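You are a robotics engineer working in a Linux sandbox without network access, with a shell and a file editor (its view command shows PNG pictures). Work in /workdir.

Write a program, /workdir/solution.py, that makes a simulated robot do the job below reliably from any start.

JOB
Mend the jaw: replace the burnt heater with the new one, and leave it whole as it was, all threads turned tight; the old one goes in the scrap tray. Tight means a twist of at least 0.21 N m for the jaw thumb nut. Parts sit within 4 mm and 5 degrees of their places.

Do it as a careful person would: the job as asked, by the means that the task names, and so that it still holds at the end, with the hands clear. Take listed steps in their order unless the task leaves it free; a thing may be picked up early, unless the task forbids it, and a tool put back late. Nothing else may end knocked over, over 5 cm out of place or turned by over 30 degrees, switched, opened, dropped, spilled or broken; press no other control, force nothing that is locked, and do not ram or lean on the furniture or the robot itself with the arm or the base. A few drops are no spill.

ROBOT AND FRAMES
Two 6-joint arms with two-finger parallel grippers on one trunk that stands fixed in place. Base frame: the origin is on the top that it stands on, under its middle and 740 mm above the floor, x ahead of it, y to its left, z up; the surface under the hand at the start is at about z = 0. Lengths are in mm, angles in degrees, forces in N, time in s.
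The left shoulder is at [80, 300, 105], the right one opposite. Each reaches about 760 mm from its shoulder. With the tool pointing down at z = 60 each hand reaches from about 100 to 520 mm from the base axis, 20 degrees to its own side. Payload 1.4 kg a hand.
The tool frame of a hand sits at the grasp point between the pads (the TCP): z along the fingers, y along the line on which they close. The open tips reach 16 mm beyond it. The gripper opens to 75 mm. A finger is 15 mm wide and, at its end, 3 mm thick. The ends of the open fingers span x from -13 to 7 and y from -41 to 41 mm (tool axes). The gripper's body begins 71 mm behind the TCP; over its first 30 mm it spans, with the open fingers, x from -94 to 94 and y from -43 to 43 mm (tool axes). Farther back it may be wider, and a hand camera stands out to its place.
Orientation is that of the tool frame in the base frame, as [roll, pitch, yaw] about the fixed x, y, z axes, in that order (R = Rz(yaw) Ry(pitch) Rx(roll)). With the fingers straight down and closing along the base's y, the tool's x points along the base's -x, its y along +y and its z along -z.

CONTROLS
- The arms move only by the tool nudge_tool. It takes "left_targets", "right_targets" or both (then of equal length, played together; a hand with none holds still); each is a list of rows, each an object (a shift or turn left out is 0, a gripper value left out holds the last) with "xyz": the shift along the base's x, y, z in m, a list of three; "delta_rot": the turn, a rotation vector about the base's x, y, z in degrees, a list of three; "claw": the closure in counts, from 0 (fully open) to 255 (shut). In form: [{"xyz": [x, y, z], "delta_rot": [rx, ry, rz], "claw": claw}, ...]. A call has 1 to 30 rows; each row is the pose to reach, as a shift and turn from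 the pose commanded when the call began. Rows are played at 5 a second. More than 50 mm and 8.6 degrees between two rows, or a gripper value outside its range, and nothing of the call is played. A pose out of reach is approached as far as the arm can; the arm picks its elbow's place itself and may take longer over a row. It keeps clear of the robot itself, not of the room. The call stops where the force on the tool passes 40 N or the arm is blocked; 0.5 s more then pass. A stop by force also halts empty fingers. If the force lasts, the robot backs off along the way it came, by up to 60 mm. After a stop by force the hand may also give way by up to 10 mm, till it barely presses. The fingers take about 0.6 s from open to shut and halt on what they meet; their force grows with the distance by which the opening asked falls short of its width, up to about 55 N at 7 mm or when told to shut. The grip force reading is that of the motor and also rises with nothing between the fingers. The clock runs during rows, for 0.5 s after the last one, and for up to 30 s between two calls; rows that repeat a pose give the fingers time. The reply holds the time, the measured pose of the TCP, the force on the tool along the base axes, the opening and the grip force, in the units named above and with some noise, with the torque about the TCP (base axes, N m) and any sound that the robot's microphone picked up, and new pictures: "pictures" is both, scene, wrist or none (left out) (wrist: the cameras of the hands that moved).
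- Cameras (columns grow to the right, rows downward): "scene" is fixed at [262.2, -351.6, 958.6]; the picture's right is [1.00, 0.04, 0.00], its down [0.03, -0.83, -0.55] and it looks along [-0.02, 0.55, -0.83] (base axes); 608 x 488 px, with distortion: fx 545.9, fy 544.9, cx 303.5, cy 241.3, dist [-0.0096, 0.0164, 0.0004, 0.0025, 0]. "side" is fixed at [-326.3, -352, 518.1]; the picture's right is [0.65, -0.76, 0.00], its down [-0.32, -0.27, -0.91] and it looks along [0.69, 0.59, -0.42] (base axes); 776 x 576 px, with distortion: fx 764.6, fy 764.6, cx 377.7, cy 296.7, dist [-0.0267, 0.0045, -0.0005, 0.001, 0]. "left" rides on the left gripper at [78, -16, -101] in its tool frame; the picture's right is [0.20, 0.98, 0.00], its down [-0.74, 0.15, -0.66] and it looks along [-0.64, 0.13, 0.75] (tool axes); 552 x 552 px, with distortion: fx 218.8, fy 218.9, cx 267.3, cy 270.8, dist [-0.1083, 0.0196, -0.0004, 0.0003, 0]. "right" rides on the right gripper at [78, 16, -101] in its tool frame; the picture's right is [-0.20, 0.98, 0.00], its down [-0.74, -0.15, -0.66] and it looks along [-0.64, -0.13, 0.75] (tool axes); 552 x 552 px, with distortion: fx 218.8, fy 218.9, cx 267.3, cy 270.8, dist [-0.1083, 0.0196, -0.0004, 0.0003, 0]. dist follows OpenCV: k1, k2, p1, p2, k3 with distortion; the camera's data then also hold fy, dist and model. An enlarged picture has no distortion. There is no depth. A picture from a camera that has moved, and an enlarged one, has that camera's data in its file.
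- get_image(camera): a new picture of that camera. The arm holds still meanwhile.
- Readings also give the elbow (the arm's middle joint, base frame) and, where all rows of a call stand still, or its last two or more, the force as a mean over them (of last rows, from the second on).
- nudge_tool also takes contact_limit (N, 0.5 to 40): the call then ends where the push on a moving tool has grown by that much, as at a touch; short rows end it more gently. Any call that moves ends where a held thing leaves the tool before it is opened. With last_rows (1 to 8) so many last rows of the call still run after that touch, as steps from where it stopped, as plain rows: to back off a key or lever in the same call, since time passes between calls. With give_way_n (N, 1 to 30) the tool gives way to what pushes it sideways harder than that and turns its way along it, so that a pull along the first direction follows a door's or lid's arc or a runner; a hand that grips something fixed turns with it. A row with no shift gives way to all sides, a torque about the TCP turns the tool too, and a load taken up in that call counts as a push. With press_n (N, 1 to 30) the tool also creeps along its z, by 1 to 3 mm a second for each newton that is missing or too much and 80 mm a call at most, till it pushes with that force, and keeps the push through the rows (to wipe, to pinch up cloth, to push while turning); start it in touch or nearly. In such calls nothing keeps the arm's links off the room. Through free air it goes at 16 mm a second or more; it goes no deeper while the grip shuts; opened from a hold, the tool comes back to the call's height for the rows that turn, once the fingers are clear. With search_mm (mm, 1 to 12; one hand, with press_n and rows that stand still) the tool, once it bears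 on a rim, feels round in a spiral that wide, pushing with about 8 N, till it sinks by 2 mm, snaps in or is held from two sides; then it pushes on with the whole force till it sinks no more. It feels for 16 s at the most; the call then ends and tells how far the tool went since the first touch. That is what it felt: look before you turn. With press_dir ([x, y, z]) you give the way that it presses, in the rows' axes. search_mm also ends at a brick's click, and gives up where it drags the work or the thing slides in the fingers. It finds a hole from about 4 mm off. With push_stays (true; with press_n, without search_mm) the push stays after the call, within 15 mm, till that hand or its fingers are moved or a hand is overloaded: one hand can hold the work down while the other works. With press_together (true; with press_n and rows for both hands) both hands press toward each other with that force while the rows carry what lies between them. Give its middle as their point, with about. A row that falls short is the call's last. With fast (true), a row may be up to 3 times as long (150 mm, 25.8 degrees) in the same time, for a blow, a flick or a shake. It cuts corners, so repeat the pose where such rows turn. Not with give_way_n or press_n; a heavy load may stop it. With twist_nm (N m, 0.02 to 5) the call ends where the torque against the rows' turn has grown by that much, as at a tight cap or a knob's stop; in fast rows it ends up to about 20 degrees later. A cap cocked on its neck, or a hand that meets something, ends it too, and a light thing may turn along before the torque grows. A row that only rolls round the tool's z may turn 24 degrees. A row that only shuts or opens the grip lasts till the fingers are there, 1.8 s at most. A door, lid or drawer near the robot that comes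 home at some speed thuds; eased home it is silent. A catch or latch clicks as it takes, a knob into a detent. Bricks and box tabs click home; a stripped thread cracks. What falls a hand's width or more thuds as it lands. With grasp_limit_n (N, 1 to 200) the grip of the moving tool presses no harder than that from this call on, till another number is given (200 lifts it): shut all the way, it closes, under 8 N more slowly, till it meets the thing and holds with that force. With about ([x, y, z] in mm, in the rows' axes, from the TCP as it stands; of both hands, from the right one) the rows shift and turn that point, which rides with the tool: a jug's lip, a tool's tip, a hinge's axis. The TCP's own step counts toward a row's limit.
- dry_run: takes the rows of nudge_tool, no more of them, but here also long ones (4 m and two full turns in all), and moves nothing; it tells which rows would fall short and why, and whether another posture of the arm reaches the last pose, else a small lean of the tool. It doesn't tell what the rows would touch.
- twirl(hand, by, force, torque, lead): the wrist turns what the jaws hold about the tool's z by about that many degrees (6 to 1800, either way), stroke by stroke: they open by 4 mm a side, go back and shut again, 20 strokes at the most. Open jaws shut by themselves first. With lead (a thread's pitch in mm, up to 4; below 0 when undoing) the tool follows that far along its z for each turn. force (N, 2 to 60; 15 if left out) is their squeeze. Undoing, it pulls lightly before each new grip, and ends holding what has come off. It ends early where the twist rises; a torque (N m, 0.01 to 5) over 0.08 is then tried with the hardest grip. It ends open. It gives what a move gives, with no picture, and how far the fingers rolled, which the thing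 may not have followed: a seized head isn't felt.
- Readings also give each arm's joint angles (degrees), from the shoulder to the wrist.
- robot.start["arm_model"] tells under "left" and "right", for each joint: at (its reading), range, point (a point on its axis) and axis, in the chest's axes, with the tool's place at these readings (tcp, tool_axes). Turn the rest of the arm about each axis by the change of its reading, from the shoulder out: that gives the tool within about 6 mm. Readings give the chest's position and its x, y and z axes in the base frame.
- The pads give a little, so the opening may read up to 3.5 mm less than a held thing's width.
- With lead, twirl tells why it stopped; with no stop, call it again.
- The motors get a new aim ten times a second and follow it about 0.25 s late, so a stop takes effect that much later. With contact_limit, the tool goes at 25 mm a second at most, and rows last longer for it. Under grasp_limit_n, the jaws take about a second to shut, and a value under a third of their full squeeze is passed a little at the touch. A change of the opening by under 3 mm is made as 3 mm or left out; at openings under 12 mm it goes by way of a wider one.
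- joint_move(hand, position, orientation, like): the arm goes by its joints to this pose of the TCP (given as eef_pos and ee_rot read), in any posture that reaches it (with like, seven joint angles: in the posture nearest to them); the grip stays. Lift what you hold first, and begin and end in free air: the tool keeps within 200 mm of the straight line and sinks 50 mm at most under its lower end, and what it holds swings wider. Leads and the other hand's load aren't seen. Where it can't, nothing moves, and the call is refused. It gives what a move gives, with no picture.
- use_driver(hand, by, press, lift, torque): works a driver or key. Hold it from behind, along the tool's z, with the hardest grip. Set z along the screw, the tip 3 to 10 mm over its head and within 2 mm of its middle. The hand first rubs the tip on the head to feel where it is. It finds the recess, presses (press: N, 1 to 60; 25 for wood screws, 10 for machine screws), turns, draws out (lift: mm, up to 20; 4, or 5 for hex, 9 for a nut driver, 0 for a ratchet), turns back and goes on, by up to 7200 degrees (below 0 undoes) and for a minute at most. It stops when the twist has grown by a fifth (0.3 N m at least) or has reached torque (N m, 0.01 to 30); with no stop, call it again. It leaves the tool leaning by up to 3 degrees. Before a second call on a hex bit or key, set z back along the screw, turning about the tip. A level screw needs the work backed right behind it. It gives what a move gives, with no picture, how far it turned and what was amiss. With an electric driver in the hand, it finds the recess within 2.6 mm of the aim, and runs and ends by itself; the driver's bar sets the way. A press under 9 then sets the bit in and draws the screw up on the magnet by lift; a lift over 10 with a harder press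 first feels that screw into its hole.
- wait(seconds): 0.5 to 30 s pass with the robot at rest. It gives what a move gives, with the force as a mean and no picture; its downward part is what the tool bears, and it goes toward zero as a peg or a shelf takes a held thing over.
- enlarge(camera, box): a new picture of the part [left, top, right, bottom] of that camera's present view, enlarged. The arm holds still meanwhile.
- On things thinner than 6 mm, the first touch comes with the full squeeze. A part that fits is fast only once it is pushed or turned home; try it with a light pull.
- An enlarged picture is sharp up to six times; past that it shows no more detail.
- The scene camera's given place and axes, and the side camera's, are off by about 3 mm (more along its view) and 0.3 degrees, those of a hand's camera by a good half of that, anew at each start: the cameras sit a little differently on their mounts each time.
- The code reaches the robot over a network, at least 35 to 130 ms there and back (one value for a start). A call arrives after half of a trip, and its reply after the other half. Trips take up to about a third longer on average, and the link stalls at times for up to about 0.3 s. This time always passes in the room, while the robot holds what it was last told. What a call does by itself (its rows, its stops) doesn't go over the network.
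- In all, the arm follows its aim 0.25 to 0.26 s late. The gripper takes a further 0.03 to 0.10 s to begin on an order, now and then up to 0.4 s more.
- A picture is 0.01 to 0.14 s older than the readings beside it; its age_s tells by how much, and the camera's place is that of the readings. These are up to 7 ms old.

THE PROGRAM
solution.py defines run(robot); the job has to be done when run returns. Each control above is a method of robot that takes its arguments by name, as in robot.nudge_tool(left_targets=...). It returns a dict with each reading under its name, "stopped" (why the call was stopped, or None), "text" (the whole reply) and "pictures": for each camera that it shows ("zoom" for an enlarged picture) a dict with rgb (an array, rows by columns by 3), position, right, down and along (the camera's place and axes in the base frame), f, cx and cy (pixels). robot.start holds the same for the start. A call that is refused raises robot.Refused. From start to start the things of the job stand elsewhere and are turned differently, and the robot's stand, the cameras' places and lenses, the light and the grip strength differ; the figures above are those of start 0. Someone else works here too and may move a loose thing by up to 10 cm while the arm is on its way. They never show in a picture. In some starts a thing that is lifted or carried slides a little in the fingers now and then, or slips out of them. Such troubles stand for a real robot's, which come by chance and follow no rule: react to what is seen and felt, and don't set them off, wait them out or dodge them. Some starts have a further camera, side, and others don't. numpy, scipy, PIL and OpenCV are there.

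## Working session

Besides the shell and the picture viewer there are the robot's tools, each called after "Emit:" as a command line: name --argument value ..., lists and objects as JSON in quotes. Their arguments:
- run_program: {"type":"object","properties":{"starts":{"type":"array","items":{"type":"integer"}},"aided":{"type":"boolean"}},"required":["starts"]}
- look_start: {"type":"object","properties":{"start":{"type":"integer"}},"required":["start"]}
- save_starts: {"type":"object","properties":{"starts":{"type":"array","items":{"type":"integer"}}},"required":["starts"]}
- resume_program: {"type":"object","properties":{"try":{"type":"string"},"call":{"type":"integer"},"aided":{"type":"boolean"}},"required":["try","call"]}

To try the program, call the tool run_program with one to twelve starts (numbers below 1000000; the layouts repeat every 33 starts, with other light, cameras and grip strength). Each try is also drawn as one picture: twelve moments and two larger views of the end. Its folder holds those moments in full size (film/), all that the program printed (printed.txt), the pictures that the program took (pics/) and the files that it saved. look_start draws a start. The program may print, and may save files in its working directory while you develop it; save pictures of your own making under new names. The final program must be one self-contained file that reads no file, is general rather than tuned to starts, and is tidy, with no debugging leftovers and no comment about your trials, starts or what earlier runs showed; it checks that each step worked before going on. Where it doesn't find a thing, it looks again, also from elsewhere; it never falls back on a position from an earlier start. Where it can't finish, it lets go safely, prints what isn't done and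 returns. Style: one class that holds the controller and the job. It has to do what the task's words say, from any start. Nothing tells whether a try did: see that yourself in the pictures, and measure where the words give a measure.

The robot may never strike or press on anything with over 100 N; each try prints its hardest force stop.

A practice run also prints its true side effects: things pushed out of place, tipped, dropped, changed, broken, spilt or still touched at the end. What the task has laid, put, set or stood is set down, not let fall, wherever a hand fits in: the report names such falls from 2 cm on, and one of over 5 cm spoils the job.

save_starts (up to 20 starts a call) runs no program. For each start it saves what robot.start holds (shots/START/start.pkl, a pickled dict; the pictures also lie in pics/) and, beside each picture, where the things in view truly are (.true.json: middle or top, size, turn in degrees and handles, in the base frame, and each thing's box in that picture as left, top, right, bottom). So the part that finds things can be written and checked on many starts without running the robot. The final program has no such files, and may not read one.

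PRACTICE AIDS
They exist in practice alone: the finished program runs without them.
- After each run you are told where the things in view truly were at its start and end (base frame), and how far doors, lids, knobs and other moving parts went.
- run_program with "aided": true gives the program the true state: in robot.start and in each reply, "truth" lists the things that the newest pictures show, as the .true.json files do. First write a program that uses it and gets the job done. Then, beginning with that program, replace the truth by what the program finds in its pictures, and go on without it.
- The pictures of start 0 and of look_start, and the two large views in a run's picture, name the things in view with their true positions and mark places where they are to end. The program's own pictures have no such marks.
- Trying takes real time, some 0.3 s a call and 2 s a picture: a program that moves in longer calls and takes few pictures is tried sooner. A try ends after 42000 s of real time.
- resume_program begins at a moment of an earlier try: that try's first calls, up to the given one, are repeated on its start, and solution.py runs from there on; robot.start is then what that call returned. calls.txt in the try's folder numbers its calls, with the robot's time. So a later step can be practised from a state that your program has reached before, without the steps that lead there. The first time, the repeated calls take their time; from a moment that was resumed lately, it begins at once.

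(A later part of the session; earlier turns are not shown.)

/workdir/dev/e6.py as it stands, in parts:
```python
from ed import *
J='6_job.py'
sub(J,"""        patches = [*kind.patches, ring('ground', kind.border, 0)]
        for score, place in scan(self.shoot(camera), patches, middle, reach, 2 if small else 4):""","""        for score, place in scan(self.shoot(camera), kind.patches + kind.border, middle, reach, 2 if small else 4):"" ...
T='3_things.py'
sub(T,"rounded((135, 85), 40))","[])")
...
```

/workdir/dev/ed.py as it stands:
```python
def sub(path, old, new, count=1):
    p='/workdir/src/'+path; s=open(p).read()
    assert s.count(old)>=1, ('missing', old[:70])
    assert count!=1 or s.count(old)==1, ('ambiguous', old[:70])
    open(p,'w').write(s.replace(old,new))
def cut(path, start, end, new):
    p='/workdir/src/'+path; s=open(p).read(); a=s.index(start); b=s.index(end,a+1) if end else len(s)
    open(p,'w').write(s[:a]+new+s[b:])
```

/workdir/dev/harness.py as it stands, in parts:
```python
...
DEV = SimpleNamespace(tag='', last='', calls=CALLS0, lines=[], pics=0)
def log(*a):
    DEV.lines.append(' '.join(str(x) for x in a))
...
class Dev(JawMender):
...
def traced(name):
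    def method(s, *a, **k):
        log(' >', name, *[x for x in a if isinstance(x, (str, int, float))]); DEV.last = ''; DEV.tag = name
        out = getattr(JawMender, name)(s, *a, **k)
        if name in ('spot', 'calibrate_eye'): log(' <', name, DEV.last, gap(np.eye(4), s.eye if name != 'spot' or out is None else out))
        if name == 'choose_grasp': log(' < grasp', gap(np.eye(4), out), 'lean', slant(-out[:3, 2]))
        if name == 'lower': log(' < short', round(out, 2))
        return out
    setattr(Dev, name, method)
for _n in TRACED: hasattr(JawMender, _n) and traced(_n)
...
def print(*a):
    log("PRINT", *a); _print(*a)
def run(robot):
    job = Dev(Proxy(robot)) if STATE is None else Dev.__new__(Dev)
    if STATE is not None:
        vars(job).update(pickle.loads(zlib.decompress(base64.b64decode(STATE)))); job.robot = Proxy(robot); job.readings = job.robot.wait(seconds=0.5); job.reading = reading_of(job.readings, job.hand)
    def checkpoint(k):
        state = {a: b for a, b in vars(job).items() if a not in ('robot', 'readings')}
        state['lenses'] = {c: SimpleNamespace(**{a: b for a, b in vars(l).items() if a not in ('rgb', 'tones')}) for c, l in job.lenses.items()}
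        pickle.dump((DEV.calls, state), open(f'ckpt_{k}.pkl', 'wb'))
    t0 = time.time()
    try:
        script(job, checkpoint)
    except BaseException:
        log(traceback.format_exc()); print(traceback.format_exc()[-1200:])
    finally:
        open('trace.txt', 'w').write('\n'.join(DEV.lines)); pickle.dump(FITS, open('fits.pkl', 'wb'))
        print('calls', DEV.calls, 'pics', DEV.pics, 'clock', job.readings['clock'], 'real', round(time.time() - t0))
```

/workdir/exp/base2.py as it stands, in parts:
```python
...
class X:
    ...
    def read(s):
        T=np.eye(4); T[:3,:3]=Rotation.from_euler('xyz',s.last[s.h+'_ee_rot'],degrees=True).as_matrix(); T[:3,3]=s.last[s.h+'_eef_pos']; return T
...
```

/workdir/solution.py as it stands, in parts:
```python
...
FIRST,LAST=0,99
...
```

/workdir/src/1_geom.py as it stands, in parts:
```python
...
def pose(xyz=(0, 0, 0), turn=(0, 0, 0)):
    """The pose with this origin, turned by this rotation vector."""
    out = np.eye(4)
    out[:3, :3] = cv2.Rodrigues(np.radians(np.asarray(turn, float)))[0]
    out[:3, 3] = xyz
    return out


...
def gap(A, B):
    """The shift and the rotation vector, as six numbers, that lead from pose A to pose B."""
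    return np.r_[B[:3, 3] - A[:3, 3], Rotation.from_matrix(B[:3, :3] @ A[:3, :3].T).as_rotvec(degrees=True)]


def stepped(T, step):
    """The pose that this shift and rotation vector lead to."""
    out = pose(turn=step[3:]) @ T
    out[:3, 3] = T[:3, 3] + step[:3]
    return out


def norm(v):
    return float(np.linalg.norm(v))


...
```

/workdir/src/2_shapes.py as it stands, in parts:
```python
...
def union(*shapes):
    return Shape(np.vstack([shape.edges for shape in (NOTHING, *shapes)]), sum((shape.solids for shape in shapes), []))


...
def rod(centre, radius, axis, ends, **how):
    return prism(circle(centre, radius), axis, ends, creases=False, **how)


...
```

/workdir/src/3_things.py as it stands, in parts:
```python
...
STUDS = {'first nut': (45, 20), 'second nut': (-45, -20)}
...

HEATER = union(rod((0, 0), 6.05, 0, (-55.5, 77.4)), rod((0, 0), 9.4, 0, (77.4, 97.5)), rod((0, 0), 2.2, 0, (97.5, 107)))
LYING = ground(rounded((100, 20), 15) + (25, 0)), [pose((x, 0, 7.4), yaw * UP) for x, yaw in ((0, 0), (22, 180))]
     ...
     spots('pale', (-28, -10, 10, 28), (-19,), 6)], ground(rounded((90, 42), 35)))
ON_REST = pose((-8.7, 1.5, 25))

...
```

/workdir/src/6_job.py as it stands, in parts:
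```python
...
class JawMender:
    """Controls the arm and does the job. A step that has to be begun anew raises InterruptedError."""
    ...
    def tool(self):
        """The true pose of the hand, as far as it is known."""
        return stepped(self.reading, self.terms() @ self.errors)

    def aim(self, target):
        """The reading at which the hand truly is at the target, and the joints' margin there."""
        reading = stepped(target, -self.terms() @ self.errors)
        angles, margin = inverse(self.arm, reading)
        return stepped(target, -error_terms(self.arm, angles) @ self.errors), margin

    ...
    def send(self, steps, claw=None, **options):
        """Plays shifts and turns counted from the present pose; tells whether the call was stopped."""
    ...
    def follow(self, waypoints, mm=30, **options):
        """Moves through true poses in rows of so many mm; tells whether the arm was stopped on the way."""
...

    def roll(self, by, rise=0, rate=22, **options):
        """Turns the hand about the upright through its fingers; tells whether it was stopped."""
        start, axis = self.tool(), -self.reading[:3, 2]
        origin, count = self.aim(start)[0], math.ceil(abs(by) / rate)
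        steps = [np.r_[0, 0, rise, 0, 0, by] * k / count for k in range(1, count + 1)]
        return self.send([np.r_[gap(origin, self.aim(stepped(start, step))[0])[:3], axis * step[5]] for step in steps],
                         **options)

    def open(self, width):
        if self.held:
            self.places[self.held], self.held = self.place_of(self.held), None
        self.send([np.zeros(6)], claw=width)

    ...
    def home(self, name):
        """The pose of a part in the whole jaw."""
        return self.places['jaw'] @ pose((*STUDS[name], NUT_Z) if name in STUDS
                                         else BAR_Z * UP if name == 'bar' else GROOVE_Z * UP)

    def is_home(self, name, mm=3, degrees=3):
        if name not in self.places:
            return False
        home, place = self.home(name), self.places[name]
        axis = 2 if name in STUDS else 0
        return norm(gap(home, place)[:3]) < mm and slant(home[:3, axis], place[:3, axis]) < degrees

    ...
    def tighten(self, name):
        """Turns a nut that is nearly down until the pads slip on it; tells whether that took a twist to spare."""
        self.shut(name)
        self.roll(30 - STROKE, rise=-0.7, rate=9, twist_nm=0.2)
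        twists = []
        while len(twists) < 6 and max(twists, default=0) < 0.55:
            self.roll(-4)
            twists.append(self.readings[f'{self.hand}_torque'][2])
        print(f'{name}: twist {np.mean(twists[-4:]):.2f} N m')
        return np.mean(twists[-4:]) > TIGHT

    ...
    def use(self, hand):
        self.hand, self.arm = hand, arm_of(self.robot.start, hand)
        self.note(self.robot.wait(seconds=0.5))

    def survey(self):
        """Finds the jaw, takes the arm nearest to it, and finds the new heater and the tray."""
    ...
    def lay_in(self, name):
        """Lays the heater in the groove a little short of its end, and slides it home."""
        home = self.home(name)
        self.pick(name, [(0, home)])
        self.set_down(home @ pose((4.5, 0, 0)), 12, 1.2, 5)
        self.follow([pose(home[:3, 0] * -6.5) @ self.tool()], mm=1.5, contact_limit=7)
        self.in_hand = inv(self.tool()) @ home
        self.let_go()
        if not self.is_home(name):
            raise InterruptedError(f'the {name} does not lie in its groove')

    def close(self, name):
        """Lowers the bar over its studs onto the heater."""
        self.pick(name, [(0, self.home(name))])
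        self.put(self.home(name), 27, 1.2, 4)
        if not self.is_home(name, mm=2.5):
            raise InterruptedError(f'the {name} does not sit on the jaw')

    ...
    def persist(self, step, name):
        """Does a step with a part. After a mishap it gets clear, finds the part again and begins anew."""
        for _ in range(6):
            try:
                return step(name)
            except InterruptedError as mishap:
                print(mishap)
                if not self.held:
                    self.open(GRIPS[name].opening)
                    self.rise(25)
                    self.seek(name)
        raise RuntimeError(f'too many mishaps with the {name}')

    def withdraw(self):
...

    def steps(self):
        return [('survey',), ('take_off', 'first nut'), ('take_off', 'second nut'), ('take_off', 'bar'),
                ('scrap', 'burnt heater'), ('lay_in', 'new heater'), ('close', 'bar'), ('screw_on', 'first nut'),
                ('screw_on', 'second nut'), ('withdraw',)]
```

```bash
cd /workdir; grep -v "^  File\|^    \(r\|s\|t\|~\|^\)" runs/020_start6/trace.txt | tail -32 | cut -c1-260; echo; sed -n '/== 5/,/== 6/p' runs/020_start2/trace.txt | cut -c1-260 | tail -22
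```

```text
== 2 take_off second nut
 > unscrew second nut
 > straddle second nut -105.0
    1 rows [0. 0. 0. 0. 0. 0.] claw 42  -> #137 t155.0 J[ 125.26 -109.41   55.44] z[0.23 0.06] yaw 65.1 F[0.1, -0.2, -0.2] Tz -0.02 w41.7 g0.2
 > travel
    20 rows [173.48  47.95  62.64  -5.66   6.65 -60.28]   -> #138 t159.6 J[-43.91 -20.64 123.77] z[ 0.12 -0.26] yaw 4.6 F[-0.8, 0.4, 0.2] Tz 0.02 w41.7 g0.0
  fix True [fit 48 sup 0.68 len 907 d [ 1.18  1.97 -0.67  0.4   0.28  0.26]] change [-1.49 -1.34  0.52 -0.4  -0.31 -0.28]
    2 rows [  2.43   1.64 -12.2    0.27   0.05   0.08]   -> #141 t162.0 J[-44.73 -20.08 111.28] z[ 0.07 -0.39] yaw 4.2 F[-1.4, 0.7, -0.3] Tz 0.04 w41.7 g0.1
    2 rows [ -0.07   0.33 -19.35  -0.21  -0.34   0.19]   -> #142 t163.0 J[-45.14 -19.28  92.69] z[0.03 0.31] yaw 4.3 F[-0.8, -1.5, 0.2] Tz -0.03 w41.7 g0.1
  fix True [fit 49 sup 0.67 len 906 d [-0.11 -0.41 -0.27  0.08  0.17 -0.03]] change [-0.53  0.79 -0.2   0.04 -0.04  0.02]
  measure second nut True [fit 50 sup 0.67 len 165 d [ 0.15  0.2  -0.14  0.07 -0.32  0.  ]] like 0.80 J [-45.25 -20.03  63.86   0.17   0.28   0.  ] 
    1 rows [0. 0. 0. 0. 0. 0.] claw 0 {'grasp_limit_n': 200} -> #147 t166.7 J[-45.46 -20.07  92.43] z[-0.02  0.41] yaw 4.4 F[-2.7, 1.0, -0.5] Tz -0.01 w26.9 g58.1
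    10 rows [ -5.47  -6.66   1.55  18.   -11.15 208.93]   -> #147 t166.7 J[-45.46 -20.07  92.43] z[-0.02  0.41] yaw 4.4 F[-2.7, 1.0, -0.5] Tz -0.01 w26.9 g58.1
Traceback (most recent call last):
Refused: row 1 steps farther than a row can; nothing moved

PRINT le "solution.py", line 1035, in unscrew
           ~~~~~~~~~^^^^^^^^^^^^^^^^^^^^^^^^^^^^^^^^^^^^^^^^^^^^^^^^^^^^^^^^^^^^^^^^^^^^^^^^^^^^^^^^^^^^^^^^^^^^^^^
                     **options)
                     ^^^^^^^^^^
                ~~~~~~~~~~~~^^^^^^^^^^^^^^^^^^
              ~~~~~~~~~~~~~~~~~~~~~^^^^^^^^^^^^^^^^^^^^^^^^^^^^^^^^^^^^^^^^^^^^^
           ~~~~~~~~~~~~^^
Refused: row 1 steps farther than a row can; nothing moved

 > travel
    11 rows [-139.56  160.72   21.01   -0.7    -1.12    0.29]   -> #340 t433.9 J[ 1.92  0.66 85.26] z[10.04  0.26] yaw 0.5 F[0.8, -0.2, -1.3] Tz -0.03 w11.6 g46.6
    1 rows [-0.17 -0.77 -2.6  -0.19  0.05 -0.51]   -> #341 t434.7 J[ 2.33  0.37 84.21] z[10.31  0.03] yaw -0.2 F[-0.2, -0.7, -1.3] Tz 0.0 w11.6 g47.3
 > hold_over 24 3
  fix True [fit 72 sup 0.72 len 668 d [ 0.53 -0.41 -0.28  0.02 -0.09 -0.01]] change [-0.41  0.42  0.25  0.01  0.07  0.03]
  measure new heater True [fit 73 sup 0.54 len 199 d [ 0.52 -0.44  0.14  0.19  0.19 -0.26]] like 0.88 J [ 4.6   0.43 75.19  0.03  0.13 -0.46] in hand [-1.16  0.06  9.52]
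 > hold_over 12 1.2
    2 rows [ -0.4   -0.25 -13.9   -0.11  -0.06   0.46]   -> #346 t438.2 J[ 1.02 -2.02 70.41] z[10.17 -0.15] yaw 0.1 F[0.1, -0.1, -0.5] Tz 0.04 w11.6 g47.2
    1 rows [ 1.8   0.95 -0.   -0.03 -0.26  0.2 ]   -> #347 t439.0 J[ 1.81 -0.25 70.43] z[10.27 -0.05] yaw 0.1 F[-0.6, 0.2, -1.4] Tz 0.01 w11.6 g47.1
  fix True [fit 74 sup 0.71 len 653 d [ 0.2  -0.19  0.24 -0.01 -0.02  0.04]] change [-0.07  0.17 -0.12  0.03  0.01 -0.03]
  measure new heater True [fit 75 sup 0.61 len 195 d [-0.23 -0.08  0.11  0.14  0.14 -0.02]] like 0.88 J [ 4.37 -0.21 61.26 -0.05  0.34 -0.22] in hand [-1.07 -0.16  9.4 ]
 > lower 5
    9 rows [  0.21   0.08 -16.98  -0.2   -0.27   0.23]  {'contact_limit': 6} -> #352 t443.9 J[ 2.33 -0.05 58.59] z[10.64 -0.21] yaw 0.1 F[-1.7, -0.6, -0.8] Tz 0.01 w11.6 g47.0 stopped in row 9 (right hand): the force on the tool changed by as much as was asked
 < short 0.25
    5 rows [-4.51  4.47  0.04 -0.02 -0.04  0.01]  {'contact_limit': 7} -> #353 t445.5 J[-1.99  0.31 58.46] z[11.3  -0.02] yaw 0.5 F[1.2, -1.5, 3.9] Tz -0.05 w11.6 g47.7
 > let_go
    1 rows [0. 0. 0. 0. 0. 0.] claw 28  -> #354 t446.4 J[-3.53  1.1  58.36] z[11.3   0.02] yaw 0.7 F[-0.6, 0.2, 0.0] Tz 0.0 w27.5 g0.0
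    5 rows [-0.01 -0.01 30.   -0.   -0.   -0.  ]   -> #355 t448.0 J[-3.16  1.47 86.57] z[11.3  -0.18] yaw 0.7 F[0.4, 0.2, 0.2] Tz 0.02 w27.5 g0.2
  fix True [fit 76 sup 0.72 len 652 d [-0.48  0.96  0.33  0.19 -0.03  0.04]] change [ 0.59 -0.58 -0.32 -0.08 -0.07 -0.01]
  measure new heater True [fit 77 sup 0.66 len 275 d [ 1.1  -1.36  0.01 -0.   -0.   -0.  ]] like 0.86 J [ 1.74 -0.19 49.31 -0.   -0.   -0.  ] 
done lay_in new heater 359
== 6 close bar
```

View /workdir/runs/020_start0/film.png

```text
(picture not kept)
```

```bash
cd /workdir && cat > dev/s_rollrule.py <<'E'
def script(job, checkpoint):
    job.use('right'); job.send([np.r_[0,0,40,0,0,0]]); sign=1
    def tryrow(shift,tilt):
        nonlocal sign
        ax=pose(turn=(tilt,0,0))[:3,:3]@job.reading[:3,2]
        try: job.send([np.r_[shift,ax*21*sign]]); sign=-sign; return 'ok'
        except job.robot.Refused as e: return 'refused'
    for s in (0.5,0.9,1.1,1.4,1.6,1.9,2.1,3,5,10): print('shift',s,tryrow((s*sign,0,0),0),tryrow((0,0,s*sign),0))
    for t in (0.5,1,1.5,2,3,4,6,10): print('tilt',t,tryrow((0,0,0),t),tryrow((0,0,0),-t))
E
./mk rollrule; python3 -c "
import cv2,glob
f=sorted(glob.glob('runs/020_start0/film/*'));print(f)
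a=cv2.imread(f[0]);b=cv2.imread(f[-1]);print(a.shape)
import numpy as np
cv2.imwrite('view/m1.png',cv2.resize(np.hstack([a[30:330,220:560],b[30:330,220:560]]),None,fx=2,fy=2,interpolation=cv2.INTER_CUBIC))"
```

```text
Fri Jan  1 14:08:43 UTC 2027
['runs/020_start0/film/00_0s.png', 'runs/020_start0/film/01_20s.png', 'runs/020_start0/film/02_55s.png', 'runs/020_start0/film/03_81s.png', 'runs/020_start0/film/04_118s.png', 'runs/020_start0/film/05_166s.png', 'runs/020_start0/film/06_232s.png', 'runs/020_start0/film/07_322s.png', 'runs/020_start0/film/08_453s.png', 'runs/020_start0/film/09_531s.png', 'runs/020_start0/film/10_623s.png', 'runs/020_start0/film/11_696s.png']
(400, 640, 3)
```

Emit:
run_program --starts '[1]'

```text
start 1: the program ran to its end; ended at 24 s after 38 calls; force stops 0; side effects: none; picture: runs/021_start1/film.png
truly, at the start (base frame, mm): new heater middle [520.0, -323.0, 26.0], turned 45.0 degrees; clamp bar middle [357.0, -138.0, 65.0], turned -45.0 degrees; jaw thumb nut middle [311.0, -120.0, 79.0], turned -45.0 degrees; jaw thumb nut middle [403.0, -156.0, 79.0], turned -45.0 degrees; burnt heater middle [375.0, -156.0, 50.0], turned 56.0 degrees; scrap tray top [159.0, 46.0, 4.0], turned -43.0 degrees; leaflet middle [494.0, 4.0, 133.0], turned -46.0 degrees; scrap tray middle [159.0, 46.0, 18.0], turned -43.0 degrees
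truly, at the end (base frame, mm): new heater middle [520.0, -323.0, 26.0], turned 45.0 degrees; clamp bar middle [357.0, -138.0, 65.0], turned -45.0 degrees; jaw thumb nut middle [311.0, -120.0, 79.0], turned -45.0 degrees; jaw thumb nut middle [403.0, -156.0, 79.0], turned -45.0 degrees; burnt heater middle [375.0, -156.0, 50.0], turned 56.0 degrees; scrap tray top [159.0, 46.0, 4.0], turned -43.0 degrees; leaflet middle [494.0, 4.0, 133.0], turned -46.0 degrees; scrap tray middle [159.0, 46.0, 18.0], turned -43.0 degrees
shift 0.5 ok ok
shift 0.9 ok ok
shift 1.1 ok ok
shift 1.4 ok ok
shift 1.6 ok ok
shift 1.9 ok ok
shift 2.1 refused refused
shift 3 refused refused
shift 5 refused refused
shift 10 refused refused
tilt 0.5 ok ok
tilt 1 ok ok
tilt 1.5 ok ok
tilt 2 ok ok
tilt 3 ok ok
tilt 4 ok ok
tilt 6 ok ok
tilt 10 ok ok
calls 30 pics 0 clock 23.6 real 22
```

View /workdir/view/m1.png

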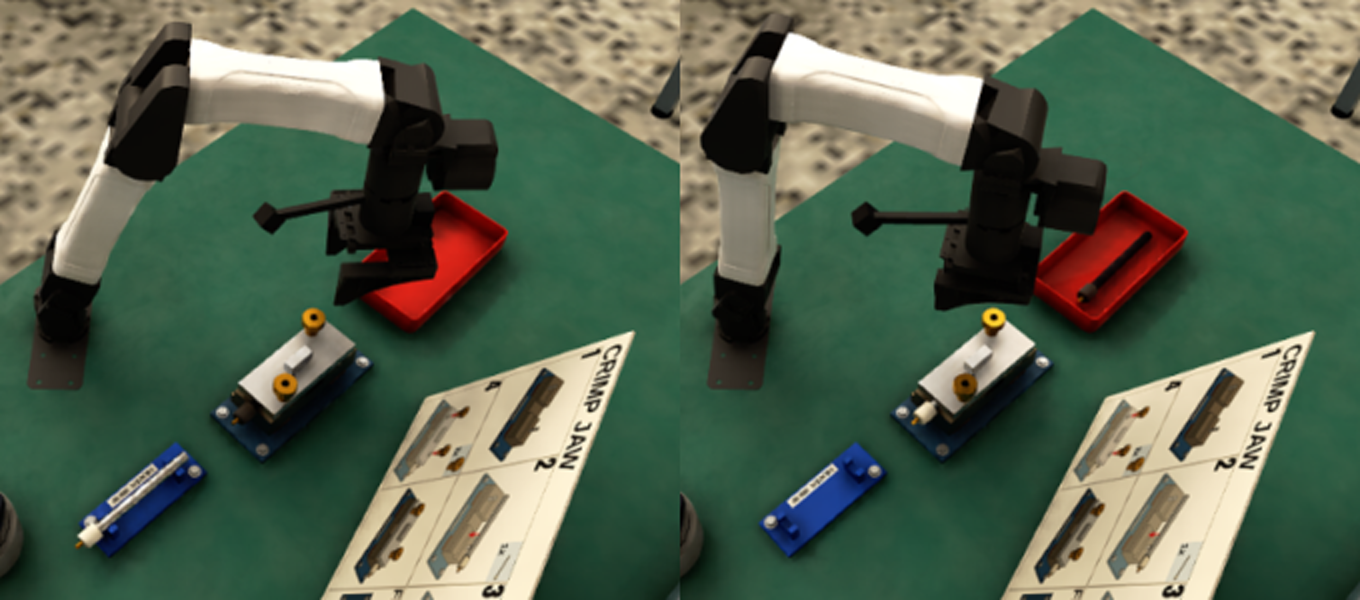

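```bash
cd /workdir/dev && cat > e7.py <<'E'
from ed import *
J='6_job.py'
cut(J,"    def roll(","    def open(",'''    def roll(self, by, rise=0, rate=22, **options):
        """Turns the hand about the upright through its fingers; tells whether it was stopped."""
        start, axis = self.tool(), -self.reading[:3, 2]
        origin = self.aim(start)[0]
        for count in range(math.ceil(abs(by) / rate), 31):
            steps = np.outer(np.arange(count + 1) / count, (0, 0, rise, 0, 0, by))
            shifts = np.array([gap(origin, self.aim(stepped(start, step))[0])[:3] for step in steps])
            if np.linalg.norm(np.diff(shifts, axis=0), axis=1).max() < 1.9:  # more, and a row is not a pure roll
                break
        return self.send(np.c_[shifts, np.outer(steps[:, 5], axis)][1:], **options)

''')
sub(J,"self.follow([pose(home[:3, 0] * -6.5) @ self.tool()], mm=1.5, contact_limit=7)","self.follow([pose(home[:3, :3] @ (-9, 0, 0.7)) @ self.tool()], mm=1.5, contact_limit=8)")
sub(J,"        if not self.is_home(name):\n            raise InterruptedError(f'the {name} does not lie in its groove')","        if not self.is_home(name, mm=2.5):\n            raise InterruptedError(f'the {name} does not lie in its groove')")
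sub(J,"""        while len(twists) < 6 and max(twists, default=0) < 0.55:
            self.roll(-4)
            twists.append(self.readings[f'{self.hand}_torque'][2])
        print(""","""        for _ in range(6):
            self.roll(-4)
            twists.append(self.readings[f'{self.hand}_torque'][2])
            if len(twists) > 1 and not 0.12 < np.mean(twists[-2:]) < 0.55:
                break
        print(""")
cut(J,"    def steps(",None,'''    def mend(self):
        self.survey()
        for name in (*STUDS, 'bar'):
            self.persist(self.take_off, name)
        self.persist(self.scrap, 'burnt heater')
        self.persist(self.lay_in, 'new heater')
        self.persist(self.close, 'bar')
        for name in STUDS:
            self.persist(self.screw_on, name)
        self.withdraw()


def run(robot):
    JawMender(robot).mend()
''')
T='3_things.py'
sub(T,"HEATER = union(rod((0, 0), 6.05, 0, (-55.5, 77.4)), rod((0, 0), 9.4, 0, (77.4, 97.5)), rod((0, 0), 2.2, 0, (97.5, 107)))","HEATER = union(rod((0, 0), 6.05, 0, (-56.3, 76.6)), rod((0, 0), 9.4, 0, (76.6, 96.7)), rod((0, 0), 2.2, 0, (96.7, 106)))")
sub(T,"pose((-8.7, 1.5, 25))","pose((-8, 1.5, 25))")
E
python3 e7.py; cat > s_all.py <<'E'
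def script(job, checkpoint):
    k = [0]
    def wrap(name):
        inner = getattr(job, name)
        def call(*a):
            if DEV.depth: return inner(*a)
            n = k[0]; k[0] += 1
            if FIRST <= n <= LAST:
                log('==', n, name, *[getattr(x, '__name__', x) for x in a]); DEV.depth = 1
                try: out = inner(*a)
                finally: DEV.depth = 0
                checkpoint(n + 1); return out
        setattr(job, name, call)
    DEV.depth = 0
    for name in ('survey', 'persist', 'withdraw'): wrap(name)
    job.mend()
    print('all done')
E
python3 - <<'E'
p='/workdir/dev/harness.py'; s=open(p).read()
s=s.replace("if a not in ('robot', 'readings')}","if a not in ('robot', 'readings') and not callable(b)}")
s=s.replace("print(traceback.format_exc()[-1200:])","print(traceback.format_exc()[-400:])")
s=s.replace("    setattr(Dev, name, method)","    method.__name__ = name; setattr(Dev, name, method)")
open(p,'w').write(s)
E
cd ..; ./mk all; python3 -c "import solution"
```

```text
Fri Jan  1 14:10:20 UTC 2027
```

Emit:
run_program --starts '[3,4,5,6,7,8,9,10,11,12,13,14]'

```text
start 3: the program ran to its end; ended at 817 s after 659 calls; force stops 0; side effects: none; picture: runs/022_start3/film.png
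truly, at the start (base frame, mm): new heater middle [520.0, -323.0, 26.0], turned 45.0 degrees; clamp bar middle [357.0, -138.0, 65.0], turned -45.0 degrees; jaw thumb nut middle [311.0, -120.0, 79.0], turned -45.0 degrees; jaw thumb nut middle [403.0, -156.0, 79.0], turned -45.0 degrees; burnt heater middle [375.0, -156.0, 50.0], turned 56.0 degrees; scrap tray top [159.0, 46.0, 4.0], turned -43.0 degrees; leaflet middle [564.0, -47.0, 133.0], turned -44.0 degrees; scrap tray middle [159.0, 46.0, 18.0], turned -43.0 degrees
truly, at the end (base frame, mm): new heater middle [375.0, -156.0, 50.0], turned 45.0 degrees; clamp bar middle [358.0, -138.0, 65.0], turned -45.0 degrees; jaw thumb nut middle [311.0, -120.0, 79.0], turned 135.0 degrees; jaw thumb nut middle [403.0, -156.0, 79.0], turned -159.0 degrees; burnt heater middle [164.0, 52.0, 12.0], turned -135.0 degrees; scrap tray top [159.0, 46.0, 4.0], turned -43.0 degrees; leaflet middle [564.0, -47.0, 133.0], turned -44.0 degrees; scrap tray middle [159.0, 46.0, 18.0], turned -43.0 degrees
the bar does not sit on the jaw
first nut: twist 0.06 N m
the first nut is not on its stud
first nut: twist 0.04 N m
first nut: twist 0.39 N m
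second nut: twist 0.03 N m
second nut: twist 0.01 N m
second nut: twist 0.40 N m
all done
calls 659 pics 139 clock 817.3 real 1072

start 4: the program ran to its end; ended at 249 s after 204 calls; force stops 0; side effects: jaw nut is still touched; picture: runs/022_start4/film.png
truly, at the start (base frame, mm): new heater middle [485.0, -288.0, 26.0], turned 45.0 degrees; clamp bar middle [322.0, -103.0, 65.0], turned -45.0 degrees; jaw thumb nut middle [276.0, -85.0, 79.0], turned -45.0 degrees; jaw thumb nut middle [368.0, -120.0, 79.0], turned -45.0 degrees; burnt heater middle [340.0, -121.0, 50.0], turned 56.0 degrees; scrap tray top [124.0, 81.0, 4.0], turned -43.0 degrees; leaflet middle [532.0, -7.0, 133.0], turned -41.0 degrees; scrap tray middle [124.0, 81.0, 18.0], turned -43.0 degrees
truly, at the end (base frame, mm): new heater middle [485.0, -288.0, 26.0], turned 45.0 degrees; clamp bar middle [322.0, -103.0, 65.0], turned -45.0 degrees; jaw thumb nut middle [276.0, -85.0, 79.0], turned -45.0 degrees; jaw thumb nut middle [368.0, -120.0, 87.0], turned 150.0 degrees; burnt heater middle [340.0, -121.0, 50.0], turned 56.0 degrees; scrap tray top [124.0, 81.0, 4.0], turned -43.0 degrees; leaflet middle [532.0, -7.0, 133.0], turned -41.0 degrees; scrap tray middle [124.0, 81.0, 18.0], turned -43.0 degrees
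~~^^^^
  File "solution.py", line 1167, in persist
    return step(name)
  File "solution.py", line 1098, in take_off
    self.unscrew(name)
    ~~~~~~~~~~~~^^^^^^
  File "solution.py", line 1252, in method
    out = getattr(JawMender, name)(s, *a, **k)
  File "solution.py", line 1046, in unscrew
    raise RuntimeError(f'the {name} does not come off')
RuntimeError: the first nut does not come off

calls 204 pics 48 clock 248.6 real 433

start 5: the program ran to its end; ended at 738 s after 549 calls; force stops 0; side effects: none; picture: runs/022_start5/film.png
truly, at the start (base frame, mm): new heater middle [556.0, -429.0, 26.0], turned 45.0 degrees; clamp bar middle [392.0, -244.0, 65.0], turned -45.0 degrees; jaw thumb nut middle [346.0, -226.0, 79.0], turned -45.0 degrees; jaw thumb nut middle [438.0, -262.0, 79.0], turned -45.0 degrees; burnt heater middle [411.0, -262.0, 50.0], turned 56.0 degrees; scrap tray top [194.0, -60.0, 4.0], turned -43.0 degrees; leaflet middle [446.0, -15.0, 133.0], turned -39.0 degrees; scrap tray middle [194.0, -60.0, 18.0], turned -43.0 degrees
truly, at the end (base frame, mm): new heater middle [410.0, -262.0, 50.0], turned 45.0 degrees; clamp bar middle [392.0, -244.0, 65.0], turned -45.0 degrees; jaw thumb nut middle [346.0, -226.0, 79.0], turned 87.0 degrees; jaw thumb nut middle [438.0, -262.0, 79.0], turned 89.0 degrees; burnt heater middle [191.0, -63.0, 12.0], turned 45.0 degrees; scrap tray top [194.0, -60.0, 4.0], turned -43.0 degrees; leaflet middle [446.0, -15.0, 133.0], turned -39.0 degrees; scrap tray middle [194.0, -60.0, 18.0], turned -43.0 degrees
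first nut: twist 0.08 N m
first nut: twist 0.02 N m
first nut: twist 0.45 N m
second nut: twist 0.04 N m
second nut: twist 0.39 N m
all done
calls 549 pics 120 clock 737.4 real 980

start 6: the program ran to its end; ended at 777 s after 642 calls; force stops 0; side effects: none; picture: runs/022_start6/film.png
truly, at the start (base frame, mm): new heater middle [101.0, -25.0, 26.0], turned -45.0 degrees; clamp bar middle [286.0, 138.0, 65.0], turned -135.0 degrees; jaw thumb nut middle [304.0, 184.0, 79.0], turned -135.0 degrees; jaw thumb nut middle [269.0, 92.0, 79.0], turned -135.0 degrees; burnt heater middle [268.0, 120.0, 50.0], turned -34.0 degrees; scrap tray top [470.0, 336.0, 4.0], turned -133.0 degrees; scrap tray middle [470.0, 336.0, 18.0], turned -133.0 degrees; leaflet middle [461.0, -65.0, 133.0], turned -135.0 degrees
truly, at the end (base frame, mm): new heater middle [269.0, 120.0, 50.0], turned -45.0 degrees; clamp bar middle [286.0, 138.0, 65.0], turned -135.0 degrees; jaw thumb nut middle [304.0, 184.0, 79.0], turned -7.0 degrees; jaw thumb nut middle [269.0, 92.0, 79.0], turned 2.0 degrees; burnt heater middle [464.0, 337.0, 12.0], turned -48.0 degrees; scrap tray top [470.0, 336.0, 4.0], turned -133.0 degrees; leaflet middle [461.0, -65.0, 133.0], turned -135.0 degrees; scrap tray middle [470.0, 336.0, 18.0], turned -133.0 degrees
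the first nut is not on its stud
the first nut is not on its stud
first nut: twist 0.05 N m
first nut: twist 0.03 N m
first nut: twist 0.03 N m
the first nut is not on its stud
the first nut is not on its stud
first nut: twist 0.50 N m
second nut: twist 0.03 N m
second nut: twist 0.46 N m
^^
  File "solution.py", line 1293, in script
    job.mend()
    ~~~~~~~~^^
  File "solution.py", line 1194, in mend
    self.withdraw()
    ~~~~~~~~~~~~~^^
  File "solution.py", line 1287, in call
    try: out = inner(*a)
               ~~~~~^^^^
  File "solution.py", line 1183, in withdraw
    raise RuntimeError(f'the {name} is not in its place')
RuntimeError: the second nut is not in its place

calls 642 pics 142 clock 777.4 real 1034

start 7: the program ran to its end; ended at 765 s after 584 calls; force stops 0; side effects: none; picture: runs/022_start7/film.png
truly, at the start (base frame, mm): new heater middle [520.0, -323.0, 26.0], turned 45.0 degrees; clamp bar middle [357.0, -138.0, 65.0], turned -45.0 degrees; jaw thumb nut middle [311.0, -120.0, 79.0], turned -45.0 degrees; jaw thumb nut middle [403.0, -156.0, 79.0], turned -45.0 degrees; burnt heater middle [375.0, -156.0, 50.0], turned 56.0 degrees; scrap tray top [159.0, 46.0, 4.0], turned -43.0 degrees; leaflet middle [497.0, 16.0, 133.0], turned -34.0 degrees; scrap tray middle [159.0, 46.0, 18.0], turned -43.0 degrees
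truly, at the end (base frame, mm): new heater middle [375.0, -156.0, 50.0], turned 45.0 degrees; clamp bar middle [357.0, -138.0, 65.0], turned -45.0 degrees; jaw thumb nut middle [311.0, -120.0, 79.0], turned -9.0 degrees; jaw thumb nut middle [403.0, -156.0, 79.0], turned -66.0 degrees; burnt heater middle [158.0, 45.0, 12.0], turned 52.0 degrees; scrap tray top [159.0, 46.0, 4.0], turned -43.0 degrees; leaflet middle [497.0, 16.0, 133.0], turned -34.0 degrees; scrap tray middle [159.0, 46.0, 18.0], turned -43.0 degrees
first nut: twist 0.03 N m
first nut: twist 0.52 N m
second nut: twist 0.03 N m
second nut: twist 0.04 N m
second nut: twist 0.45 N m
all done
calls 584 pics 119 clock 765.1 real 988

start 8: the program ran to its end; ended at 688 s after 563 calls; force stops 0; side effects: none; picture: runs/022_start8/film.png
truly, at the start (base frame, mm): new heater middle [172.0, 45.0, 26.0], turned -45.0 degrees; clamp bar middle [357.0, 209.0, 65.0], turned -135.0 degrees; jaw thumb nut middle [375.0, 255.0, 79.0], turned -135.0 degrees; jaw thumb nut middle [339.0, 163.0, 79.0], turned -135.0 degrees; burnt heater middle [339.0, 190.0, 50.0], turned -34.0 degrees; scrap tray top [541.0, 407.0, 4.0], turned -133.0 degrees; scrap tray middle [541.0, 407.0, 18.0], turned -133.0 degrees; leaflet middle [560.0, 34.0, 133.0], turned -130.0 degrees
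truly, at the end (base frame, mm): new heater middle [338.0, 190.0, 50.0], turned -45.0 degrees; clamp bar middle [357.0, 209.0, 65.0], turned -135.0 degrees; jaw thumb nut middle [375.0, 255.0, 79.0], turned -13.0 degrees; jaw thumb nut middle [339.0, 163.0, 79.0], turned -7.0 degrees; burnt heater middle [545.0, 407.0, 12.0], turned 149.0 degrees; scrap tray top [541.0, 407.0, 4.0], turned -133.0 degrees; leaflet middle [560.0, 34.0, 133.0], turned -130.0 degrees; scrap tray middle [541.0, 407.0, 18.0], turned -133.0 degrees
first nut: twist 0.44 N m
second nut: twist 0.46 N m
all done
calls 563 pics 119 clock 687.7 real 939

start 9: the program ran to its end; ended at 250 s after 200 calls; force stops 0; side effects: jaw nut is still touched; picture: runs/022_start9/film.png
truly, at the start (base frame, mm): new heater middle [556.0, -359.0, 26.0], turned 45.0 degrees; clamp bar middle [392.0, -173.0, 65.0], turned -45.0 degrees; jaw thumb nut middle [346.0, -156.0, 79.0], turned -45.0 degrees; jaw thumb nut middle [438.0, -191.0, 79.0], turned -45.0 degrees; burnt heater middle [411.0, -192.0, 50.0], turned 56.0 degrees; scrap tray top [194.0, 11.0, 4.0], turned -43.0 degrees; leaflet middle [580.0, -120.0, 133.0], turned -44.0 degrees; scrap tray middle [194.0, 11.0, 18.0], turned -43.0 degrees
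truly, at the end (base frame, mm): new heater middle [556.0, -359.0, 26.0], turned 45.0 degrees; clamp bar middle [392.0, -173.0, 65.0], turned -45.0 degrees; jaw thumb nut middle [346.0, -156.0, 79.0], turned -45.0 degrees; jaw thumb nut middle [439.0, -191.0, 87.0], turned 165.0 degrees; burnt heater middle [411.0, -192.0, 50.0], turned 56.0 degrees; scrap tray top [194.0, 11.0, 4.0], turned -43.0 degrees; leaflet middle [580.0, -120.0, 133.0], turned -44.0 degrees; scrap tray middle [194.0, 11.0, 18.0], turned -43.0 degrees
~~^^^^
  File "solution.py", line 1167, in persist
    return step(name)
  File "solution.py", line 1098, in take_off
    self.unscrew(name)
    ~~~~~~~~~~~~^^^^^^
  File "solution.py", line 1252, in method
    out = getattr(JawMender, name)(s, *a, **k)
  File "solution.py", line 1046, in unscrew
    raise RuntimeError(f'the {name} does not come off')
RuntimeError: the first nut does not come off

calls 200 pics 43 clock 249.5 real 419

start 10: the program ran to its end; ended at 734 s after 551 calls; force stops 0; side effects: none; picture: runs/022_start10/film.png
truly, at the start (base frame, mm): new heater middle [520.0, -323.0, 26.0], turned 45.0 degrees; clamp bar middle [357.0, -138.0, 65.0], turned -45.0 degrees; jaw thumb nut middle [311.0, -120.0, 79.0], turned -45.0 degrees; jaw thumb nut middle [403.0, -156.0, 79.0], turned -45.0 degrees; burnt heater middle [375.0, -156.0, 50.0], turned 56.0 degrees; scrap tray top [159.0, 46.0, 4.0], turned -43.0 degrees; leaflet middle [614.0, -22.0, 133.0], turned -49.0 degrees; scrap tray middle [159.0, 46.0, 18.0], turned -43.0 degrees
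truly, at the end (base frame, mm): new heater middle [375.0, -156.0, 50.0], turned 45.0 degrees; clamp bar middle [357.0, -138.0, 65.0], turned -45.0 degrees; jaw thumb nut middle [311.0, -120.0, 79.0], turned 77.0 degrees; jaw thumb nut middle [403.0, -156.0, 79.0], turned 87.0 degrees; burnt heater middle [158.0, 44.0, 12.0], turned 51.0 degrees; scrap tray top [159.0, 46.0, 4.0], turned -43.0 degrees; scrap tray middle [159.0, 46.0, 18.0], turned -43.0 degrees; leaflet middle [614.0, -22.0, 133.0], turned -49.0 degrees
first nut: twist 0.07 N m
first nut: twist 0.04 N m
first nut: twist 0.41 N m
second nut: twist 0.05 N m
second nut: twist 0.45 N m
all done
calls 551 pics 119 clock 733.4 real 962

start 11: the program ran to its end; ended at 712 s after 588 calls; force stops 0; side effects: none; picture: runs/022_start11/film.png
truly, at the start (base frame, mm): new heater middle [520.0, -323.0, 26.0], turned 45.0 degrees; clamp bar middle [357.0, -138.0, 65.0], turned -45.0 degrees; jaw thumb nut middle [311.0, -120.0, 79.0], turned -45.0 degrees; jaw thumb nut middle [403.0, -156.0, 79.0], turned -45.0 degrees; burnt heater middle [375.0, -156.0, 50.0], turned 56.0 degrees; scrap tray top [159.0, 46.0, 4.0], turned -43.0 degrees; leaflet middle [566.0, 11.0, 133.0], turned -46.0 degrees; scrap tray middle [159.0, 46.0, 18.0], turned -43.0 degrees
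truly, at the end (base frame, mm): new heater middle [375.0, -156.0, 50.0], turned 45.0 degrees; clamp bar middle [357.0, -137.0, 65.0], turned -45.0 degrees; jaw thumb nut middle [311.0, -120.0, 79.0], turned 83.0 degrees; jaw thumb nut middle [403.0, -156.0, 79.0], turned 88.0 degrees; burnt heater middle [161.0, 42.0, 12.0], turned 36.0 degrees; scrap tray top [159.0, 46.0, 4.0], turned -43.0 degrees; scrap tray middle [159.0, 46.0, 18.0], turned -43.0 degrees; leaflet middle [566.0, 11.0, 133.0], turned -46.0 degrees
the fingers met something above the burnt heater
the first nut is not on its stud
first nut: twist 0.04 N m
first nut: twist 0.03 N m
first nut: twist 0.47 N m
second nut: twist 0.04 N m
second nut: twist 0.51 N m
all done
calls 588 pics 123 clock 712.0 real 938

start 12: the program ran to its end; ended at 489 s after 407 calls; force stops 0; side effects: none; picture: runs/022_start12/film.png
truly, at the start (base frame, mm): new heater middle [556.0, -429.0, 26.0], turned 45.0 degrees; clamp bar middle [392.0, -244.0, 65.0], turned -45.0 degrees; jaw thumb nut middle [346.0, -226.0, 79.0], turned -45.0 degrees; jaw thumb nut middle [438.0, -262.0, 79.0], turned -45.0 degrees; burnt heater middle [411.0, -262.0, 50.0], turned 56.0 degrees; scrap tray top [194.0, -60.0, 4.0], turned -43.0 degrees; leaflet middle [618.0, -116.0, 133.0], turned -41.0 degrees; scrap tray middle [194.0, -60.0, 18.0], turned -43.0 degrees
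truly, at the end (base frame, mm): new heater middle [411.0, -262.0, 50.0], turned 45.0 degrees; clamp bar middle [297.0, -344.0, 15.0], turned -44.0 degrees; jaw thumb nut middle [225.0, -232.0, 15.0], turned -6.0 degrees; jaw thumb nut middle [424.0, -425.0, 15.0], turned -36.0 degrees; burnt heater middle [195.0, -60.0, 12.0], turned 42.0 degrees; scrap tray top [194.0, -60.0, 4.0], turned -43.0 degrees; scrap tray middle [194.0, -60.0, 18.0], turned -43.0 degrees; leaflet middle [618.0, -116.0, 133.0], turned -41.0 degrees
the fingers met something above the new heater
the bar slipped from the fingers
the bar is not where it was
the bar is not where it was
the bar is not where it was
the bar is not where it was
d
    out = getattr(JawMender, name)(s, *a, **k)
  File "solution.py", line 926, in pick
    grasp = self.choose_grasp(name, goals)
  File "solution.py", line 1252, in method
    out = getattr(JawMender, name)(s, *a, **k)
  File "solution.py", line 904, in choose_grasp
    raise RuntimeError(f'the {name} lies where the hand cannot take it')
RuntimeError: the bar lies where the hand cannot take it

calls 407 pics 97 clock 488.6 real 741

start 13: the program ran to its end; ended at 745 s after 566 calls; force stops 0; side effects: none; picture: runs/022_start13/film.png
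truly, at the start (base frame, mm): new heater middle [172.0, 45.0, 26.0], turned -45.0 degrees; clamp bar middle [357.0, 209.0, 65.0], turned -135.0 degrees; jaw thumb nut middle [375.0, 255.0, 79.0], turned -135.0 degrees; jaw thumb nut middle [339.0, 163.0, 79.0], turned -135.0 degrees; burnt heater middle [339.0, 190.0, 50.0], turned -34.0 degrees; scrap tray top [541.0, 407.0, 4.0], turned -133.0 degrees; scrap tray middle [541.0, 407.0, 18.0], turned -133.0 degrees; leaflet middle [531.0, 8.0, 133.0], turned -131.0 degrees
truly, at the end (base frame, mm): new heater middle [339.0, 191.0, 50.0], turned -45.0 degrees; clamp bar middle [357.0, 209.0, 65.0], turned -135.0 degrees; jaw thumb nut middle [375.0, 255.0, 79.0], turned -13.0 degrees; jaw thumb nut middle [339.0, 163.0, 79.0], turned 8.0 degrees; burnt heater middle [548.0, 404.0, 12.0], turned 138.0 degrees; scrap tray top [541.0, 407.0, 4.0], turned -133.0 degrees; scrap tray middle [541.0, 407.0, 18.0], turned -133.0 degrees; leaflet middle [531.0, 8.0, 133.0], turned -131.0 degrees
first nut: twist 0.04 N m
first nut: twist 0.39 N m
second nut: twist 0.03 N m
second nut: twist 0.04 N m
second nut: twist 0.39 N m
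all done
calls 566 pics 118 clock 744.9 real 969

start 14: the program ran to its end; ended at 242 s after 193 calls; force stops 0; side effects: jaw nut is still touched; picture: runs/022_start14/film.png
truly, at the start (base frame, mm): new heater middle [520.0, -323.0, 26.0], turned 45.0 degrees; clamp bar middle [357.0, -138.0, 65.0], turned -45.0 degrees; jaw thumb nut middle [311.0, -120.0, 79.0], turned -45.0 degrees; jaw thumb nut middle [403.0, -156.0, 79.0], turned -45.0 degrees; burnt heater middle [375.0, -156.0, 50.0], turned 56.0 degrees; scrap tray top [159.0, 46.0, 4.0], turned -43.0 degrees; leaflet middle [438.0, 43.0, 133.0], turned -48.0 degrees; scrap tray middle [159.0, 46.0, 18.0], turned -43.0 degrees
truly, at the end (base frame, mm): new heater middle [520.0, -323.0, 26.0], turned 45.0 degrees; clamp bar middle [357.0, -138.0, 65.0], turned -45.0 degrees; jaw thumb nut middle [311.0, -120.0, 79.0], turned -45.0 degrees; jaw thumb nut middle [404.0, -154.0, 87.0], turned 151.0 degrees; burnt heater middle [375.0, -156.0, 50.0], turned 56.0 degrees; scrap tray top [159.0, 46.0, 4.0], turned -43.0 degrees; leaflet middle [438.0, 43.0, 133.0], turned -48.0 degrees; scrap tray middle [159.0, 46.0, 18.0], turned -43.0 degrees
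~~^^^^
  File "solution.py", line 1167, in persist
    return step(name)
  File "solution.py", line 1098, in take_off
    self.unscrew(name)
    ~~~~~~~~~~~~^^^^^^
  File "solution.py", line 1252, in method
    out = getattr(JawMender, name)(s, *a, **k)
  File "solution.py", line 1046, in unscrew
    raise RuntimeError(f'the {name} does not come off')
RuntimeError: the first nut does not come off

calls 193 pics 39 clock 241.8 real 402
```

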